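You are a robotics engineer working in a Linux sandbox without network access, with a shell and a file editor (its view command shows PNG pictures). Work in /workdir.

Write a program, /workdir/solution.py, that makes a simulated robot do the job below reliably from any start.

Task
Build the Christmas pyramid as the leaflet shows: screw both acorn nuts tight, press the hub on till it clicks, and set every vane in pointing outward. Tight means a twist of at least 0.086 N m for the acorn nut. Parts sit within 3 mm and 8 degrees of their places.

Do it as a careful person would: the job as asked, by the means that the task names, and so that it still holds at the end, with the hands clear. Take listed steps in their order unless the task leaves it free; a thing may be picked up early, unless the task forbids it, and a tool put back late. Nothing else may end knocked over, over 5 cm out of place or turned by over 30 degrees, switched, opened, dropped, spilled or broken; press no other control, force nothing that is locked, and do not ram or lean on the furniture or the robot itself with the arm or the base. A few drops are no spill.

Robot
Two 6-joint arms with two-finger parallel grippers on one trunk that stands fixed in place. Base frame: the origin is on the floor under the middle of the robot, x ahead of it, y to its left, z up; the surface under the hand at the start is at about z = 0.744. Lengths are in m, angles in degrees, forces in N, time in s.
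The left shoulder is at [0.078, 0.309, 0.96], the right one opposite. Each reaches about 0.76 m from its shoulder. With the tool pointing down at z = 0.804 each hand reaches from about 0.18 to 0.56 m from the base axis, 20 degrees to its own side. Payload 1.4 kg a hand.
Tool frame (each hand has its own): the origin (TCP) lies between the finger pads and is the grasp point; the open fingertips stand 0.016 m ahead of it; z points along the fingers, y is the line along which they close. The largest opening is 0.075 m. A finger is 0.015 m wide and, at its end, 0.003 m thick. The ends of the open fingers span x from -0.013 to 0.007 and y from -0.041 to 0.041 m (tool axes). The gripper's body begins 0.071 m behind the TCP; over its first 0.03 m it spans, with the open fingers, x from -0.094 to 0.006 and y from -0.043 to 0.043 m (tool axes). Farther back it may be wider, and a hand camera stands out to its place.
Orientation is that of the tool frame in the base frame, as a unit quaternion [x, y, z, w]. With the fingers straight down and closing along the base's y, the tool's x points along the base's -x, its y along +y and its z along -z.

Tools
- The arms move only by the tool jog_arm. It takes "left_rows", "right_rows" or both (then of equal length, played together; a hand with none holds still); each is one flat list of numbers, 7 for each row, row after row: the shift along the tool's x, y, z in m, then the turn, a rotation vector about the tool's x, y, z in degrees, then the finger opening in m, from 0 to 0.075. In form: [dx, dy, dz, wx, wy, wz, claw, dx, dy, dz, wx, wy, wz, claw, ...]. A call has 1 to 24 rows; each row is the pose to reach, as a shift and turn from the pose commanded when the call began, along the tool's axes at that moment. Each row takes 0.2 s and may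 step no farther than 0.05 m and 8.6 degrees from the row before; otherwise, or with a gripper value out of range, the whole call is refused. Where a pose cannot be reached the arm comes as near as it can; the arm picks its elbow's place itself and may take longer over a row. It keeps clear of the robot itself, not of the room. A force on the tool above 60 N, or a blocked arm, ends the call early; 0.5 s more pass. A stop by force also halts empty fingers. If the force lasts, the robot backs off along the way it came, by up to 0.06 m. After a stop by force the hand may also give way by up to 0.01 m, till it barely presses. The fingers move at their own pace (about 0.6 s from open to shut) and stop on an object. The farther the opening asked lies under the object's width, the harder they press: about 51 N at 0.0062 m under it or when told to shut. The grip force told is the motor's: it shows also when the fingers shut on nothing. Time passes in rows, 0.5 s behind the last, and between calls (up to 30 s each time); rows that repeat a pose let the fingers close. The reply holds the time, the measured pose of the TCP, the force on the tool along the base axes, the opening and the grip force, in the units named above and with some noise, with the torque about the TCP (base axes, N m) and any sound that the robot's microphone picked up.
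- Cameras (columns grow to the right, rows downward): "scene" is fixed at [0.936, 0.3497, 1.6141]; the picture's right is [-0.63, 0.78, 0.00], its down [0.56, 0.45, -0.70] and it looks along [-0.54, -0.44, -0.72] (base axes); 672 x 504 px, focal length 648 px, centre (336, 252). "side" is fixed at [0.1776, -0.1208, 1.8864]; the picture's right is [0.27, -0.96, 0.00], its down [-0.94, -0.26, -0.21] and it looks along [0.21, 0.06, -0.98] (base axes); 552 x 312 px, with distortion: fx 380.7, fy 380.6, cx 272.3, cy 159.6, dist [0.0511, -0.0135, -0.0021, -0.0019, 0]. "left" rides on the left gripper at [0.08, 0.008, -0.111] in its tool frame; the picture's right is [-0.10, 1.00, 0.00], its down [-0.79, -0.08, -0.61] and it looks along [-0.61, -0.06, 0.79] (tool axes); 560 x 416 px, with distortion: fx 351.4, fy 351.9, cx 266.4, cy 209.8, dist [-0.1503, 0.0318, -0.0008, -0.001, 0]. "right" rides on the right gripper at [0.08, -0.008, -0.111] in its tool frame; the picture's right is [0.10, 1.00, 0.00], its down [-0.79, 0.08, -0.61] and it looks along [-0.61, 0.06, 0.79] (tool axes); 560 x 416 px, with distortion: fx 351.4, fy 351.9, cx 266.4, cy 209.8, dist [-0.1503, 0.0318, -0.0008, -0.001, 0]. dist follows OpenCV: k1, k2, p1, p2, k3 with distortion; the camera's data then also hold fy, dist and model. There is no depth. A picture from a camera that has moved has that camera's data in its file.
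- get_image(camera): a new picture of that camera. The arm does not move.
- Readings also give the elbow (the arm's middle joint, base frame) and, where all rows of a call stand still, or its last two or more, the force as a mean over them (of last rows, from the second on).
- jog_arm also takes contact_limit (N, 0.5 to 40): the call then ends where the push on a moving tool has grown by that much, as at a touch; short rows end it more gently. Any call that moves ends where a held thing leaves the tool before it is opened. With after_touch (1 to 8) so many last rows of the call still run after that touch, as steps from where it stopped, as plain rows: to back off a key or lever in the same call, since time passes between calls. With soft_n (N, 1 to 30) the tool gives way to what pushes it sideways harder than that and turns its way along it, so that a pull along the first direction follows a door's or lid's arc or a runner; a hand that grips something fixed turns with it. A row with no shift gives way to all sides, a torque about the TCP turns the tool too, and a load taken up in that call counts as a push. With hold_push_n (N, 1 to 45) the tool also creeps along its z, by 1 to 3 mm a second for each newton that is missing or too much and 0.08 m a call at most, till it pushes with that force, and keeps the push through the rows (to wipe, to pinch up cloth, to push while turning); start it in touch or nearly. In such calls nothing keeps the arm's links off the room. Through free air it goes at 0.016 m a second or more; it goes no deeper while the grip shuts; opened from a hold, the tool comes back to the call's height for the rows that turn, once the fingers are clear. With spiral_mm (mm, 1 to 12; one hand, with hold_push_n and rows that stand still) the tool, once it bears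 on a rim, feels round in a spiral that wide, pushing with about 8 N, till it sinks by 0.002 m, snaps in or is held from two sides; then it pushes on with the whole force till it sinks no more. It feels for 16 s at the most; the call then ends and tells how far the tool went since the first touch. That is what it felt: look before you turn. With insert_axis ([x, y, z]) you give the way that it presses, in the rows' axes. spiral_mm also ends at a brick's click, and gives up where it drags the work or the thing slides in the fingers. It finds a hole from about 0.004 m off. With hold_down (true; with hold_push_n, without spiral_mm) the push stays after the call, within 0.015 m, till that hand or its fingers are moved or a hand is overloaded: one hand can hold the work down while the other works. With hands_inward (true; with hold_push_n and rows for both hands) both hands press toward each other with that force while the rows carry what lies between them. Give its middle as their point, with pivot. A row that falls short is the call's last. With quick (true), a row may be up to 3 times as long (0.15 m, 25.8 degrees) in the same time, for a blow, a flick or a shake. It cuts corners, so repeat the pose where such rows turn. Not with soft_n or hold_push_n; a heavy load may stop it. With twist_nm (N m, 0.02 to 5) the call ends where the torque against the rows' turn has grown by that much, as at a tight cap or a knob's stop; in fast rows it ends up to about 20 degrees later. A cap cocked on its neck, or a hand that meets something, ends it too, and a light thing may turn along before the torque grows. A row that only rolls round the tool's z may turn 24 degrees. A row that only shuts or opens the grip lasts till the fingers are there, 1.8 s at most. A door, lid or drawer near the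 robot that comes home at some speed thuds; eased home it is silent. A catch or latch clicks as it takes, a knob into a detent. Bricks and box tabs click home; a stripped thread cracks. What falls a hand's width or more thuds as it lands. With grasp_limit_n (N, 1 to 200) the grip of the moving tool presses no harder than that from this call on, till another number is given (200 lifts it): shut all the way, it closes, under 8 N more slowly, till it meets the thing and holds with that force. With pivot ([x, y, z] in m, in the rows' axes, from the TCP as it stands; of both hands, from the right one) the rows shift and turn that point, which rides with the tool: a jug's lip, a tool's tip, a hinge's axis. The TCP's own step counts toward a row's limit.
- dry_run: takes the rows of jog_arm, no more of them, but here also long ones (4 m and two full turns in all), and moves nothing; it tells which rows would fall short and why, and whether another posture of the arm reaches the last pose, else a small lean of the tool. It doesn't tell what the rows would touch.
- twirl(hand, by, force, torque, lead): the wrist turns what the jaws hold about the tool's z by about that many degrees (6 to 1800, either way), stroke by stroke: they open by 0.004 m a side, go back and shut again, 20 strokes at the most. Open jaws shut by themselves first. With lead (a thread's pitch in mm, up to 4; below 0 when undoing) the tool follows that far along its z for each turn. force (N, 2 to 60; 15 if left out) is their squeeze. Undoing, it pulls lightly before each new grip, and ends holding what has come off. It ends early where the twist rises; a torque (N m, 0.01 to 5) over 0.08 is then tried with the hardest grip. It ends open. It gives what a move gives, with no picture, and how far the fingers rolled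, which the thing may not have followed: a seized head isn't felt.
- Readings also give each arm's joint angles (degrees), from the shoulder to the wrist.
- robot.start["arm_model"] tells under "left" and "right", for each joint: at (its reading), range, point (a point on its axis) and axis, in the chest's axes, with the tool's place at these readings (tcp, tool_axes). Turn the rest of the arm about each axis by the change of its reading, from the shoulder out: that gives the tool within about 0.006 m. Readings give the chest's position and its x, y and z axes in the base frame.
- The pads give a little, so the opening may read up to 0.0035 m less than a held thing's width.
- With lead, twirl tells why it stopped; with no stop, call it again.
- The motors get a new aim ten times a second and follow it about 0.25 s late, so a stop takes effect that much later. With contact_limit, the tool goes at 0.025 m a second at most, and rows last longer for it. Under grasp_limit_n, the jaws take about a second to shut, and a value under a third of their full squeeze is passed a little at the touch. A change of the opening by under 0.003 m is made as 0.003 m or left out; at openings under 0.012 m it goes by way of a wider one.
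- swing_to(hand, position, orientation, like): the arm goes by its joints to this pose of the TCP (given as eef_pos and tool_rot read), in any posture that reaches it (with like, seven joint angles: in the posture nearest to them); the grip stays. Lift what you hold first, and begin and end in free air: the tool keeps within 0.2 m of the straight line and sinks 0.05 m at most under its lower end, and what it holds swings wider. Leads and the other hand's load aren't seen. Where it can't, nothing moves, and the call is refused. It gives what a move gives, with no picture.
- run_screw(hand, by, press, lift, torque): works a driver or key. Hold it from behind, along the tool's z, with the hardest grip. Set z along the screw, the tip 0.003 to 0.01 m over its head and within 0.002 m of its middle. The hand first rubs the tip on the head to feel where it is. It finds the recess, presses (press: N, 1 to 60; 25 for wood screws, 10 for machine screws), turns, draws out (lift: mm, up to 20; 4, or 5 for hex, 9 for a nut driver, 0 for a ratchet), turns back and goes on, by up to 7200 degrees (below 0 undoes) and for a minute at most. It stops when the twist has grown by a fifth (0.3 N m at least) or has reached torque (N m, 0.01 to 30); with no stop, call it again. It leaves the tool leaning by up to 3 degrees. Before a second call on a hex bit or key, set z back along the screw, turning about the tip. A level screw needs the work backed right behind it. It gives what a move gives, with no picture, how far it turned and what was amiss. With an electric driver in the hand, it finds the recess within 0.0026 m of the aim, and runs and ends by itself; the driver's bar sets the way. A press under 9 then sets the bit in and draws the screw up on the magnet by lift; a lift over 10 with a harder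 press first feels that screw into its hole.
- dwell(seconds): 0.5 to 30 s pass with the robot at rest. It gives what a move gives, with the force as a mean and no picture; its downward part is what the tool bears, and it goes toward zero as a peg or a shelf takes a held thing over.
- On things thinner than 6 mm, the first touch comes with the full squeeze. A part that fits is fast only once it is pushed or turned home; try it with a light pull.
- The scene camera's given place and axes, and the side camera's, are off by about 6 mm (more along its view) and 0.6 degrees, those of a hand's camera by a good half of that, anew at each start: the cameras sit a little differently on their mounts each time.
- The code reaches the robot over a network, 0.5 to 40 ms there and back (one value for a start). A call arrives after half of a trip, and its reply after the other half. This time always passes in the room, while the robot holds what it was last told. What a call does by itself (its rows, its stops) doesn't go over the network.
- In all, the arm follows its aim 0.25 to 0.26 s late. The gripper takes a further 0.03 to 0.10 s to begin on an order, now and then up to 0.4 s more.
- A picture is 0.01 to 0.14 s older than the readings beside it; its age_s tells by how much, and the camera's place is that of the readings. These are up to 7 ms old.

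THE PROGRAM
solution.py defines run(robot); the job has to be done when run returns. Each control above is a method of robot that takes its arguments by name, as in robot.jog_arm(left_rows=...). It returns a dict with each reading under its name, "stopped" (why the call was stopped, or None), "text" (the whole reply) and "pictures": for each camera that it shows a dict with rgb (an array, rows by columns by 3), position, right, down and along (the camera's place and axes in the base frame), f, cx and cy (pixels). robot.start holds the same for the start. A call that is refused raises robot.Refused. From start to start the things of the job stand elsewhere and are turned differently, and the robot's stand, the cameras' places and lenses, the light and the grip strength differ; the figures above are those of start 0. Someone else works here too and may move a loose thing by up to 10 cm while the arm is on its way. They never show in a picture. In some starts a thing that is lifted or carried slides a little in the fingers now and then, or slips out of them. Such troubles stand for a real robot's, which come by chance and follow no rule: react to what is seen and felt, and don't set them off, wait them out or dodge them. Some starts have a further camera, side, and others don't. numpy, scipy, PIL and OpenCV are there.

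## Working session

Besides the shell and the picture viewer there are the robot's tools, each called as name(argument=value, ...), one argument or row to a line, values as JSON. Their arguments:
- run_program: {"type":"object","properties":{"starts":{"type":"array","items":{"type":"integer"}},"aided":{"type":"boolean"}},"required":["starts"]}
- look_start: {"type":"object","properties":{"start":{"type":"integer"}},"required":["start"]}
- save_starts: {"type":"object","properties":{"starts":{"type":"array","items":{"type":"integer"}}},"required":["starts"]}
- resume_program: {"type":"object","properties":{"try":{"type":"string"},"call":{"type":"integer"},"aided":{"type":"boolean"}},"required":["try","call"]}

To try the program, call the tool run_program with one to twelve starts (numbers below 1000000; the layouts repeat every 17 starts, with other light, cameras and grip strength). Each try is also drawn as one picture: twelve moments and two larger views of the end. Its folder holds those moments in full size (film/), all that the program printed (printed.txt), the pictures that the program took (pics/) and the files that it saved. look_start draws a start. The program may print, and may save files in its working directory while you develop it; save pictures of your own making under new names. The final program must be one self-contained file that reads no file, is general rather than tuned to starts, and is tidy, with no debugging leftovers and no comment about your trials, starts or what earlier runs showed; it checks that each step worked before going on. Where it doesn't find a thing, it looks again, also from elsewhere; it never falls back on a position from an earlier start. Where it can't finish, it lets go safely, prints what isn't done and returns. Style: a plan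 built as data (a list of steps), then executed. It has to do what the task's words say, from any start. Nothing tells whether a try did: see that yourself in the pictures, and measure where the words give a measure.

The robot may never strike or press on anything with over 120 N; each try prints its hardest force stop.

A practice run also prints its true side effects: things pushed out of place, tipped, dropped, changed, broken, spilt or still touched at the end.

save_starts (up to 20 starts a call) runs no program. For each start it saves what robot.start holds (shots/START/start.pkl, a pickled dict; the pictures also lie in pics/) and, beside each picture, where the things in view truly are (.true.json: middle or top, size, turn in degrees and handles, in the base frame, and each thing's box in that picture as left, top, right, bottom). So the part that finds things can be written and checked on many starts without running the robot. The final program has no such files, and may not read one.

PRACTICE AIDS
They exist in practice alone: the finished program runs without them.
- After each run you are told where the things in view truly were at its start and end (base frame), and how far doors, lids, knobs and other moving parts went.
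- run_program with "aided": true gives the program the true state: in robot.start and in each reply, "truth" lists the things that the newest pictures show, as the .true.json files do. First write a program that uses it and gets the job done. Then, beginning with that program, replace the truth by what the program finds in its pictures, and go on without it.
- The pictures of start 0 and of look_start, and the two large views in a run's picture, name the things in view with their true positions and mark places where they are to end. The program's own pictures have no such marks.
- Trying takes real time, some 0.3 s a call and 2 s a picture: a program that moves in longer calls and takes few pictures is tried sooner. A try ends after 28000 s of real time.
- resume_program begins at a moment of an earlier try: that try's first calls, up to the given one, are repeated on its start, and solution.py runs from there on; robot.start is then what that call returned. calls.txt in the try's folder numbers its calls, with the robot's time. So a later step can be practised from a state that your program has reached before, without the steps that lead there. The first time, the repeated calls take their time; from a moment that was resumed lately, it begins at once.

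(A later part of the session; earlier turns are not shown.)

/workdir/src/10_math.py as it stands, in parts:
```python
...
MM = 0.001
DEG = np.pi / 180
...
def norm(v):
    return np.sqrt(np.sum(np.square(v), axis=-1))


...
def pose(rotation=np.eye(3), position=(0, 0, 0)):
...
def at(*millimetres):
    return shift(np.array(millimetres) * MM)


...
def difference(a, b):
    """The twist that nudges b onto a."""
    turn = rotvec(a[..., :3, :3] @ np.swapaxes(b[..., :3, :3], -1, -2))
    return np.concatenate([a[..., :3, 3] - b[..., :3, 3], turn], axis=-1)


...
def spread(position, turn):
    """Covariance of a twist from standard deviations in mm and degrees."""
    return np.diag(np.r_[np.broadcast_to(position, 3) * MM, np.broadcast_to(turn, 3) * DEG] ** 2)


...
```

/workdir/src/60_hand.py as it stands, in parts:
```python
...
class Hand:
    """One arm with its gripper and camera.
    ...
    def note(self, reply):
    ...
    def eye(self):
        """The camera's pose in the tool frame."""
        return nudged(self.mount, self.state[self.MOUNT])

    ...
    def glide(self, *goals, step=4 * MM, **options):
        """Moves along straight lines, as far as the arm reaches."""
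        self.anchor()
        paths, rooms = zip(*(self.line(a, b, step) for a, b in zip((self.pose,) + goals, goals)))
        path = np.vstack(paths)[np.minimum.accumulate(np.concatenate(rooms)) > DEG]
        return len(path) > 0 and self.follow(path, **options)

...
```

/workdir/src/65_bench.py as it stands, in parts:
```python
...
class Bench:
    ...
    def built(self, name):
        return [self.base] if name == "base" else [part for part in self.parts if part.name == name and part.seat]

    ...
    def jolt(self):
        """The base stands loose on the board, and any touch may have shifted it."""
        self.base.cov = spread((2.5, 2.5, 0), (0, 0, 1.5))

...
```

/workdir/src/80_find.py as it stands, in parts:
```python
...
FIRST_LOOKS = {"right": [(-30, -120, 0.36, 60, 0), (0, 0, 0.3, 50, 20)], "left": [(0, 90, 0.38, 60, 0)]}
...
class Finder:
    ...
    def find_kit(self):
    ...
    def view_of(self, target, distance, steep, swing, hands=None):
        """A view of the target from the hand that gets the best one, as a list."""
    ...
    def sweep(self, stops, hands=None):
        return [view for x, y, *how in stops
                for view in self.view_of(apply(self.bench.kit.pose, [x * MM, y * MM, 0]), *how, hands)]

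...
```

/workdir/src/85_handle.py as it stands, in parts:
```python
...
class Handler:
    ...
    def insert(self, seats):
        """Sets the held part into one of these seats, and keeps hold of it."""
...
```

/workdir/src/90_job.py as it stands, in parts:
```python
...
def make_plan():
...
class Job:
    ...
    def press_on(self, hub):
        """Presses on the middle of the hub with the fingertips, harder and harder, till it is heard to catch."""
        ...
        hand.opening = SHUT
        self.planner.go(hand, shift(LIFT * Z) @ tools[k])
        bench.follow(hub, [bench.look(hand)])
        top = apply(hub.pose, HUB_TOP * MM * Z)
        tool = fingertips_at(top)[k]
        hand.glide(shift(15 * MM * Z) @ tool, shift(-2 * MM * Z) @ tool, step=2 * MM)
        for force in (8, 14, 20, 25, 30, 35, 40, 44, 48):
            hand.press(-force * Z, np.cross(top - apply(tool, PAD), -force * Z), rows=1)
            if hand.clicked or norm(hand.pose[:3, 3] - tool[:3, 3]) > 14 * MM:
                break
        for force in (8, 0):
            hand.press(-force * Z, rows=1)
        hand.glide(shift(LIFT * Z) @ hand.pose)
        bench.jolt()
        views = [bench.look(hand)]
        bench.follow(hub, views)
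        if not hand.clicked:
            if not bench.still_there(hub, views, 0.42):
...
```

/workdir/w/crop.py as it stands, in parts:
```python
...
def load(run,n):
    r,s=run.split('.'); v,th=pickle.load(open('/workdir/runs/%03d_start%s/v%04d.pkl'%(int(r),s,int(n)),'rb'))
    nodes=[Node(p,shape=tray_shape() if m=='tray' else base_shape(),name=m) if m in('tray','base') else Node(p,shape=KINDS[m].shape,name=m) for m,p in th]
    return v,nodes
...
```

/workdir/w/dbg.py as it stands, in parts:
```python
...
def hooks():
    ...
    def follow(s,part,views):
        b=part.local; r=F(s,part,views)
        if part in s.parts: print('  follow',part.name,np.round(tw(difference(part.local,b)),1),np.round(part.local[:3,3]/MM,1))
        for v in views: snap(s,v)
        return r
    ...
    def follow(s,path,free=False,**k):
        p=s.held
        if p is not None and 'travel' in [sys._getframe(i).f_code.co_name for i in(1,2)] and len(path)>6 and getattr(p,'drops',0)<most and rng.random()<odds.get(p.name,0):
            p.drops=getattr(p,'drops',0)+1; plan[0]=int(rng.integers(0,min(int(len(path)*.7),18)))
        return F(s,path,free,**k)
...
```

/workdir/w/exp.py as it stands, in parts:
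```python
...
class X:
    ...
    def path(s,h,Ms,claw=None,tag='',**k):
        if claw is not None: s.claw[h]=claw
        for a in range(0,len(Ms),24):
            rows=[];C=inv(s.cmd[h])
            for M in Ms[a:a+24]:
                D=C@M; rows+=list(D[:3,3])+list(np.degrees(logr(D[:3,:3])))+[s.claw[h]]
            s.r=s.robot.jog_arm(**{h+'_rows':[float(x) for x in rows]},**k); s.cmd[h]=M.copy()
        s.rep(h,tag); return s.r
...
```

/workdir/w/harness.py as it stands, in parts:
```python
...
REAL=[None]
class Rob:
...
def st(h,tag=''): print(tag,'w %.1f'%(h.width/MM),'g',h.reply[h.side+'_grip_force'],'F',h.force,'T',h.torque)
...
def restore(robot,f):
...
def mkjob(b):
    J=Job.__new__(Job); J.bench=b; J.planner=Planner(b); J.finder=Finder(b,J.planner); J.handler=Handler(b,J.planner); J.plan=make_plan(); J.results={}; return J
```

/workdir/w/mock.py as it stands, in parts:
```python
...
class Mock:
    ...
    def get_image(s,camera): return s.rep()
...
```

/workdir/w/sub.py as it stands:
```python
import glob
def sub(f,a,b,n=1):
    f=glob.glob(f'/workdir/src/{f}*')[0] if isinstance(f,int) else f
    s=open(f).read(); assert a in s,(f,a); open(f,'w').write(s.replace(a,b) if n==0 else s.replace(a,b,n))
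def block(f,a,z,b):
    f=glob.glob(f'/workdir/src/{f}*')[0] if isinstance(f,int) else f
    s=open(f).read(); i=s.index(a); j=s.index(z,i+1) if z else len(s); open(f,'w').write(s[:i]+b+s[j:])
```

```bash
cd /workdir && sed -n 52,100p src/80_find.py; grep -n "def view_of" -A22 src/80_find.py; sed -n 40,122p src/65_bench.py
```

```text
            tangents = np.vstack([o.tangents for o in outlines])
            turns = spin(np.radians(np.arange(-30, 31, 1.5)))
            poses = shift(place + grid((-0.008, 0.01), (-0.008, 0.01), 0.008).reshape(-1, 1, 3)) @ turns
            scores = view.matches(apply(poses, points), apply(turns, tangents), 2.0).sum(axis=-1) / (len(points) + 30)
            guesses.append((scores.max() - np.median(scores), poses.reshape(-1, 4, 4)[np.argmax(scores)]))
        return [guess for _, guess in sorted(guesses, key=lambda entry: -entry[0])[:2]]

    def fit_kit(self, pictures):
        """Fits the kit to the fixed cameras' pictures. Tells whether it is there."""
        bench = self.bench
        views = [View(picture, Node(camera_pose(picture), spread(7, 0.5)), bench.robot_nodes() + [bench.trunk])
                 for picture in pictures]
        things, found = [bench.tray, bench.base] + bench.parts, []
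        bench.kit.cov = spread((15, 15, 9), (0, 0, 1.5))
        for guess in [guess for view in views for guess in self.kit_guesses(view, things)]:
            bench.kit.local = guess
            fit = Fit(views, things, [bench.kit] + [view.camera for view in views], things)
            fit.search(200, 8).search(20, 3).refine()
            found.append((fit.quality, bench.kit.local))
            fit.undo()
            if fit.quality > 0.6:
                break
        quality, bench.kit.local = max(found, key=lambda entry: entry[0], default=(0, np.eye(4)))
        return quality > 0.5

    def find_kit(self):
        robot = self.bench.robot
        names = [name for name in robot.start["pictures"] if name not in HANDS]
        if not self.fit_kit([robot.start["pictures"][name] for name in names]):
            self.bench.kit.local = shift(-Z)
            for hand in self.bench.hands:
                hand.glide(shift(0.05 * Z) @ hand.pose, step=12 * MM)
                self.planner.park(hand)
            if not self.fit_kit([robot.get_image(camera=name)["pictures"][name] for name in names]):
                raise Trouble("the kit is nowhere to be seen")

    # Loose parts, in views that are at hand.

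    def bare(self, view):
        """Which pixels show the table, the board or the base, away from all that is known to be there."""
        bench = self.bench
        coarse = grid((4, view.size[0] + 4), (4, view.size[1] + 4), 8)[..., :2]
        rays, height = view.rays(coarse), view.camera.position[2] - bench.kit.position[2] - MM
        ends = view.camera.position + rays * height / np.maximum(-rays[:, 2:], 0.25)
        known = view.blockers + [thing for thing in bench.things if thing is not bench.base]
        bare = (view.visible(ends, known) & (rays[:, 2] < -0.35)).reshape(coarse.shape[:2])
        bare = np.kron(bare.T, np.ones((8, 8), np.uint8))[:view.size[1], :view.size[0]]
        rims = view.pixels(apply(bench.base.pose, Outline(view, bench.base, []).points))[0].astype(int)
        bare[rims[:, 1], rims[:, 0]] = 0
242:    def view_of(self, target, distance, steep, swing, hands=None):
243-        """A view of the target from the hand that gets the best one, as a list."""
244-        options = [(hand, *self.planner.viewpoint(hand, target, distance, steep, swing))
245-                   for hand in hands or self.bench.hands]
246-        hand, tool, cost = min(options, key=lambda option: option[2] + 20 * norm(target - option[0].arm.foot))
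247-        if cost == np.inf:
248-            return []
249-        hand.opening = OPEN
250-        with contextlib.suppress(Trouble):
251-            self.planner.go(hand, tool)
252-        return [self.bench.look(hand)]
253-
254-    def sweep(self, stops, hands=None):
255-        return [view for x, y, *how in stops
256-                for view in self.view_of(apply(self.bench.kit.pose, [x * MM, y * MM, 0]), *how, hands)]
257-
258-    def inspect(self, part):
259-        """Looks at a loose part from two sides, and strikes it off if it is not there. Gives the views."""
260-        bench, known, drops = self.bench, part, np.arange(0, 0.4, 2 * MM)
261-        bench.parts.remove(part)
262-        dots = apply(part.pose, part.dots) - drops[:, None, None] * Z
263-        drop = drops[np.argmax(self.planner.gaps_to(bench.things + [bench.table], dots, 0.0).min(axis=1) < 5 * MM)]
264-        part = Part(part.name, shift(-drop * Z) @ part.pose)
        on_base = norm((points - self.base.position)[..., :2]) < BASE_RADIUS * MM
        return self.kit.position[2] + np.where(on_base, PLATE_TOP, np.where(on_board, 0, -BOARD_THICKNESS)) * MM

    def downhill(self, point, radius):
        """The way down a step of the floor that lies within radius of the point, if there is one."""
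        ways = spin(np.arange(36) * np.pi / 18)[:, :3, 0]
        slope = self.floor(point + radius * ways) @ ways
        return -unit(slope) if norm(slope) > MM else None

    def landed(self, shape, where):
        """The pose, raised or lowered till the shape touches the floor."""
        corners = apply(where, np.vstack([shape.corners * [share, share, 1] for share in (1, 0.6, 0.2)]))
        return shift(np.max(self.floor(corners) - corners[:, 2]) * Z) @ where

    def robot_nodes(self, looking=None):
        """What of the robot may stand in a camera's way."""
        return [node for hand in self.hands for node in hand.nodes(hand.joints)
                if hand is not looking or node.shape is not BOOM_SHAPE]

    def jolt(self):
        """The base stands loose on the board, and any touch may have shifted it."""
        self.base.cov = spread((2.5, 2.5, 0), (0, 0, 1.5))

    def look(self, hand):
        """Takes a picture with a hand, and finds in it where the hand and the base are."""
        view = View(self.robot.get_image(camera=hand.side)["pictures"][hand.side], None)
        hand.forget()
        if hand.finger_looks < 3 and hand.held is None:
            self.find_fingers(hand, view)
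        view.hand, view.camera, view.blockers = hand, hand.camera, self.robot_nodes(hand)
        located = self.locate(hand, view)
        view.camera, view.blockers = Node(hand.camera.pose), self.robot_nodes(hand)
        for part in self.parts if located else ():
            if part.sure and not part.seat and norm(part.middle - view.camera.position) < 0.35:
                part.sure = self.still_there(part, [view], 0.42)
        return view

    def looks(self, hands):
        """A view from each of these hands, all in keeping with the base as the last one finds it."""
        views = []
        for hand in hands:
            views.append(self.look(hand))
            views[-1].camera.fix_to(self.base)
        return views

    def locate(self, hand, view):
        """Fits a hand's camera and the base to what stands fast on the board. Tells whether that worked.

        Where the base does not match, it may have slid, or the hand may be farther off than was thought.
        """
        marks = [self.tray, self.base] + [p for p in self.parts if p.sure and p.parent in (self.kit, self.base)]
        before, hand_cov, base_cov, fits = hand.camera.pose, hand.cov, self.base.cov, []
        for slide, doubt in ((0.3, 0), (10, 0), (0.3, 6)):
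            hand.cov, self.base.cov = hand_cov.copy(), base_cov + spread((slide, slide, 0), (0, 0, slide / 2))
            slope = hand.loosen(spread(doubt, doubt / 10))
            fit = Fit([view], marks, [hand.camera, self.base], self.things)
            if fits or np.sqrt(np.trace(hand.camera.cov[3:, 3:])) * view.focal[0] > 8:
                fit.search(400, 16)
            fit.search(60, 5).refine()
            support, count = fit.support(self.base)
            fits.append((fit.evidence / (1 + 0.1 * len(fits)) - 5 * len(fits), fit, fit.state, hand.cov))
            fit.undo()
            if len(fits) == 1 and (support > 0.55 or count < 60):
                break
        _, fit, state, hand.cov = max(fits, key=lambda entry: entry[0])
        self.base.cov = base_cov
        if fit.quality < 0.42 or fit.count < 25:
            return False
        fit.place(state)
        hand.learn(slope, difference(hand.camera.pose, before), fit.covariance(hand.camera))
        self.base.cov = fit.covariance(self.base)
        return True

    @staticmethod
    def find_fingers(hand, view):
        """The fingers in the picture tell how the camera sits on the hand."""
        view.camera = Node(hand.eye, hand.cov[hand.MOUNT, hand.MOUNT])
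        fingers = [Node(shift(side * hand.width / 2 * Y), shape=FINGER_SHAPES[side]) for side in (-1, 1)]
        fit = Fit([view], fingers, [view.camera], fingers).search(60, 8).refine()
        if fit.quality > 0.55:
            hand.learn(np.eye(36)[hand.MOUNT], difference(view.camera.pose, hand.eye), fit.covariance(view.camera))
            hand.finger_looks += 1
```

```bash
cd /workdir && cat > w/x213.py <<'E'
from dbg import *
import dbg
def presshook(pics=True):
    P=Hand.press; ref=[None,None]
    def press(s,force,*a,**k):
        if sys._getframe(1).f_code.co_name!='press_on': return P(s,force,*a,**k)
        tool=sys._getframe(1).f_locals['tool']; q=s.joints; r=P(s,force,*a,**k)
        st(s,'  press %d %d %s dq %s'%(s.robot.n,-force[2],np.round(tw(difference(s.pose,tool)),1),np.round((s.joints-q)/DEG,1)))
        if pics: s.robot.get_image(camera=s.side)
        return r
    Hand.press=press
def build(robot):
    old,k=restore(robot,'061_start162/ck_731.pkl')
    REAL[0]=types.SimpleNamespace(start=pickle.load(open('/workdir/shots/213/start.pkl','rb')))
    R=Rob(REAL[0]); J=Job(R,make_plan()); J.finder.find_kit(); REAL[0]=robot
    old.hands,old.kit.local,old.robot=J.bench.hands,J.bench.kit.local,R; old.base.local=np.eye(4); old.jolt()
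    return mkjob(old)
def run(robot):
    hooks(); presshook()
    try:
        J=build(robot); b=J.bench; h=b.hands[1]
        for x in b.hands: x.note(robot.start)
        h.glide(at(-50,0,40)@h.pose)
        J.finder.sweep(FIRST_LOOKS['right'],[h]); hub=b.built('hub')[0]; hub.cov=spread((1.5,1.5,.8),(.7,.7,25))
        for a in ((.3,35,0),(.22,45,0)): b.follow(hub,J.finder.view_of(hub.position-.06*Z,*a,[h]))
        for _ in range(2):
            try: J.press_on(hub); break
            except Trouble as t: print(t)
        print(np.round(h.joints/DEG),h.pose)
    except Exception: traceback.print_exc(file=sys.stdout)
if __name__=='__main__':
    J=build(None); print(J.bench.kit.pose,[(p.name,np.round(p.position/MM)) for p in J.bench.parts])
E
cd w && python x213.py | cut -c1-900 && cat > e137.py <<'E'
from sub import *
sub(90,"""            if hand.clicked or norm(hand.pose[:3, 3] - tool[:3, 3]) > 14 * MM:
""","""            # The arm bends under the load. A longer way than that means that the fingertips are sliding off.
            if hand.clicked or norm(hand.pose[:3, 3] - tool[:3, 3]) > (10 + 0.4 * force) * MM:
""")
E
python e137.py; cd ..; cat > solution.py <<'E'
import sys; sys.path.insert(0,'/workdir/w')
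from x213 import run
E
```

```text
[[ 1.    0.07  0.    0.54]
 [-0.07  1.    0.   -0.19]
 [ 0.    0.    1.    0.76]
 [ 0.    0.    0.    1.  ]] [('beam', array([ 544., -187.,  888.])), ('vane', array([ 387., -356.,  768.])), ('vane', array([ 381., -435.,  768.])), ('vane', array([ 375., -515.,  768.])), ('vane', array([ 536., -367.,  768.])), ('vane', array([ 530., -446.,  768.])), ('vane', array([ 524., -526.,  768.])), ('pillar', array([ 539., -261.,  764.])), ('pillar', array([ 550., -113.,  764.])), ('carousel', array([ 545., -187.,  779.])), ('hub', array([ 544., -187.,  925.])), ('tea light', array([ 475., -233.,  770.])), ('tea light', array([ 613., -141.,  770.])), ('tea light', array([ 483., -131.,  770.])), ('tea light', array([ 606., -242.,  770.])), ('spruce', array([ 569., -168.,  782.])), ('nut', array([ 550., -113.,  898.])), ('angel', array([ 521., -207.,  782.])), ('nut', array([ 539., -260.,  898.]))]
```

resume_program(
  try="064_start213",
  call=777,
)

```text
start 213: the program ran to its end; ended at 1761 s after 33 calls; force stops 0; side effects: none; picture: runs/066_start213/film.png
truly, at the start (base frame, m): carousel with spindle middle [0.633, 0.006, 0.838], turned -64.0 degrees; turned angel middle [0.5, 0.26, 0.757], turned -177.0 degrees; turned spruce middle [0.569, 0.206, 0.784], turned 94.0 degrees; turned pillar middle [0.66, 0.104, 0.833], turned -94.0 degrees; turned pillar middle [0.664, 0.164, 0.833], turned -94.0 degrees; cross beam middle [0.39, -0.178, 0.773], turned -94.0 degrees; pyramid vane middle [0.587, -0.372, 0.785], turned -4.0 degrees; pyramid vane middle [0.581, -0.452, 0.785], turned -4.0 degrees; pyramid vane middle [0.575, -0.532, 0.785], turned -4.0 degrees; pyramid vane middle [0.437, -0.361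, 0.785], turned -4.0 degrees; pyramid vane middle [0.432, -0.441, 0.785], turned -4.0 degrees; pyramid vane middle [0.426, -0.521, 0.785], turned -4.0 degrees; wax tea light middle [0.425, -0.03, 0.768], turned -94.0 degrees; wax tea light middle [0.43, 0.04, 0.768], turned -94.0 degrees; wax tea light middle [0.435, 0.11, 0.768], turned -94.0 degrees; wax tea light middle [0.433, 0.204, 0.768], turned 79.0 degrees
truly, at the end (base frame, m): carousel with spindle middle [0.545, -0.187, 0.859], turned -30.0 degrees; turned angel middle [0.529, -0.214, 0.808], turned -149.0 degrees; turned spruce middle [0.56, -0.161, 0.808], turned 91.0 degrees; turned pillar middle [0.54, -0.261, 0.837], turned -97.0 degrees; turned pillar middle [0.549, -0.113, 0.837], turned -97.0 degrees; cross beam middle [0.545, -0.186, 0.895], turned 87.0 degrees; pyramid vane middle [0.587, -0.372, 0.785], turned -4.0 degrees; pyramid vane middle [0.581, -0.452, 0.785], turned -4.0 degrees; pyramid vane middle [0.575, -0.532, 0.785], turned -4.0 degrees; pyramid vane middle [0.437, -0.361, 0.785], turned -4.0 degrees; pyramid vane middle [0.432, -0.441, 0.785], turned -4.0 degrees; pyramid vane middle [0.426, -0.521, 0.785], turned -4.0 degrees; wax tea light middle [0.607, -0.243, 0.78], turned -16.0 degrees; wax tea light middle [0.614, -0.14, 0.78], turned -143.0 degrees; wax tea light middle [0.477, -0.234, 0.78], turned -102.0 degrees; wax tea light middle [0.483, -0.132, 0.78], turned 107.0 degrees
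```

```bash
cd /workdir && sed -E 's/ +/ /g' runs/066_start213/log.txt | cut -c1-200; python - <<'E'
import cv2,glob,numpy as np
fs=sorted(glob.glob('runs/066_start213/pics/*.png'),key=lambda f:int(f.split('/')[-1].split('_')[0]))
T=[]
for f in fs[-10:]:
    im=cv2.imread(f)[90:300,160:380][::-1,::-1].copy(); im=cv2.resize(im,None,fx=1.4,fy=1.4); cv2.putText(im,f.split('/')[-1][:-4],(5,22),0,.7,(0,255,255),2); T.append(im)
cv2.imwrite('w/a.png',np.vstack([np.hstack(T[i:i+5]) for i in (0,5)]))
E
```

```text
 look 6 r q 0.81 [-4.7 3.5 0.3 1.2 4.4 1.2] base [-3.7 2.3 0.9] 
 look 8 r q 0.80 [ 1.8 -0.9 1.6 -0.2 -0.6 -0.2] base [ 0.3 -0.4 -0.2] 
 look 10 r q 0.83 [-1.1 -0.7 -2.2 -0.1 0.2 0.1] base [ 0. 0.1 -0. ] 
 follow hub [ 0.3 -0.1 0.2 -0.2 0.1 -16.5] [ 0.3 -0.1 145.9]
 look 12 r q 0.81 [ 1.3 0.7 3.1 -0.1 -0.3 -0. ] base [-0.2 -0.2 0. ] 
 follow hub [ 0.1 0.1 -0.1 -0. -0.6 -0.3] [ 0.3 -0. 145.9]
 look 14 r q 0.77 [-5. -1.4 -4.9 -0.3 0.8 -0.2] base [-0.1 0. -0. ] 
 follow hub [-0.3 -0.2 0. 0.5 0.1 -0.3] [ 0.1 -0.2 145.9]
 press 16 8 [-1. -0.5 -0.9 -0.1 -0. -0. ] dq [ 0.1 -0. 0.6 0.1 -0. -0. ] w 4.0 g 0.1 F [-0.3 1.1 6.4] T [ 0. 0.04 -0.03]
 press 18 14 [-1.1 -0.5 -2.4 -0.1 0.1 -0. ] dq [ 0. 0.2 0.2 -0.1 0. -0. ] w 4.0 g 0.0 F [ 0.9 0.3 13.9] T [-0.05 0.08 -0.02]
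 press 20 20 [-1. -0.4 -4.4 -0.2 0.4 -0. ] dq [ 0. 0.3 -0.2 0.1 -0. 0.1] w 4.0 g 0.0 F [-1.5 0. 18.2] T [ 0.01 0.07 -0.02]
 press 22 25 [-2.2 -0.7 -7.6 -0.3 0.9 -0.2] dq [ 0.1 0.1 0.5 -0.1 0.1 0.1] w 4.0 g 0.0 F [-0.6 -0.7 23. ] T [-0.05 0.09 0.01]
 press 24 30 [ -2.3 -0.7 -13.7 -0.4 1.6 -0.2] dq [ 0.1 0.6 0.3 -0.2 -0. 0. ] w 4.0 g 0.1 F [-0.8 -0.7 25.9] T [-0.02 0.11 0. ]
 !! 26 jog_arm ['heard: snap']
 press 26 35 [ 0.9 0.3 -16.7 -0.2 1.2 -0.1] dq [-0. 0.3 0.3 -1. -0.2 -0.1] w 4.0 g 0.0 F [-2.4 0.5 32.2] T [ 0.01 0.1 -0.04]
 press 28 8 [ 4.1 0.9 -3.8 0.2 -0.7 -0.1] dq [-0. -0.8 -1.4 0.3 0. 0. ] w 4.0 g 0.0 F [-3. -0.9 9.6] T [-0.04 0.05 0.06]
 press 30 0 [ 3.3 0.8 -0.2 0.2 -0.8 -0.1] dq [-0. -0.3 -0.3 0.4 -0. 0. ] w 4.0 g 0.0 F [-2.3 -0.2 -0.8] T [-0.01 0.02 0.03]
 look 33 r q 0.80 [-0.5 0.8 0.8 0.2 0.1 0.3] base [-0. -0.5 -0.1] 
 follow hub [ 0. 0. -0.1 -0.1 0.1 -0.1] [ 0.1 -0.2 145.8]
[ 12. 50. 28. 77. 79. -30.] [[-0.65 -0.71 0.27 0.54]
 [-0.66 0.7 0.26 -0.18]
 [-0.37 -0.01 -0.93 0.98]
 [ 0. 0. 0. 1. ]]
```

View /workdir/w/a.png

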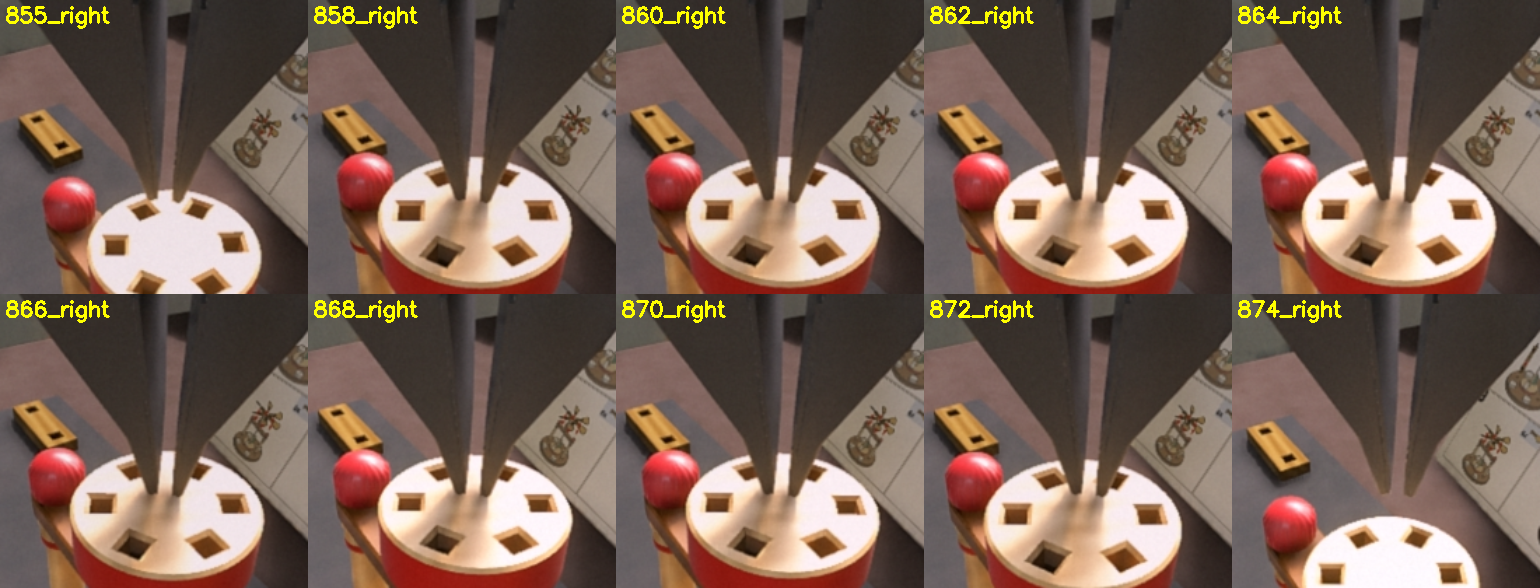

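```bash
cd /workdir/w && cat > e138.py <<'E'
from sub import *
sub(90,"""            # The arm bends under the load. A longer way than that means that the fingertips are sliding off.
            if hand.clicked or norm(hand.pose[:3, 3] - tool[:3, 3]) > (10 + 0.4 * force) * MM:
""","""            # The arm gives under the load. A longer way than that means that the fingertips are sliding off.
            way = (hand.pose - tool)[:3, 3] / MM
            if hand.clicked or norm(way[:2]) > 14 or -way[2] > 10 + 0.4 * force:
""")
E
python e138.py; cd ..; cat src/*.py > solution.py; awk 'length>120' solution.py; diff bak/solution_v2.py solution.py; cp solution.py bak/solution_v3.py; rm -rf bak/src_c15; cp -r src bak/src_c15; python -B -c "import solution"
```

```text
2716c2716,2718
<             if hand.clicked or norm(hand.pose[:3, 3] - tool[:3, 3]) > 14 * MM:
---
>             # The arm gives under the load. A longer way than that means that the fingertips are sliding off.
>             way = (hand.pose - tool)[:3, 3] / MM
>             if hand.clicked or norm(way[:2]) > 14 or -way[2] > 10 + 0.4 * force:
```

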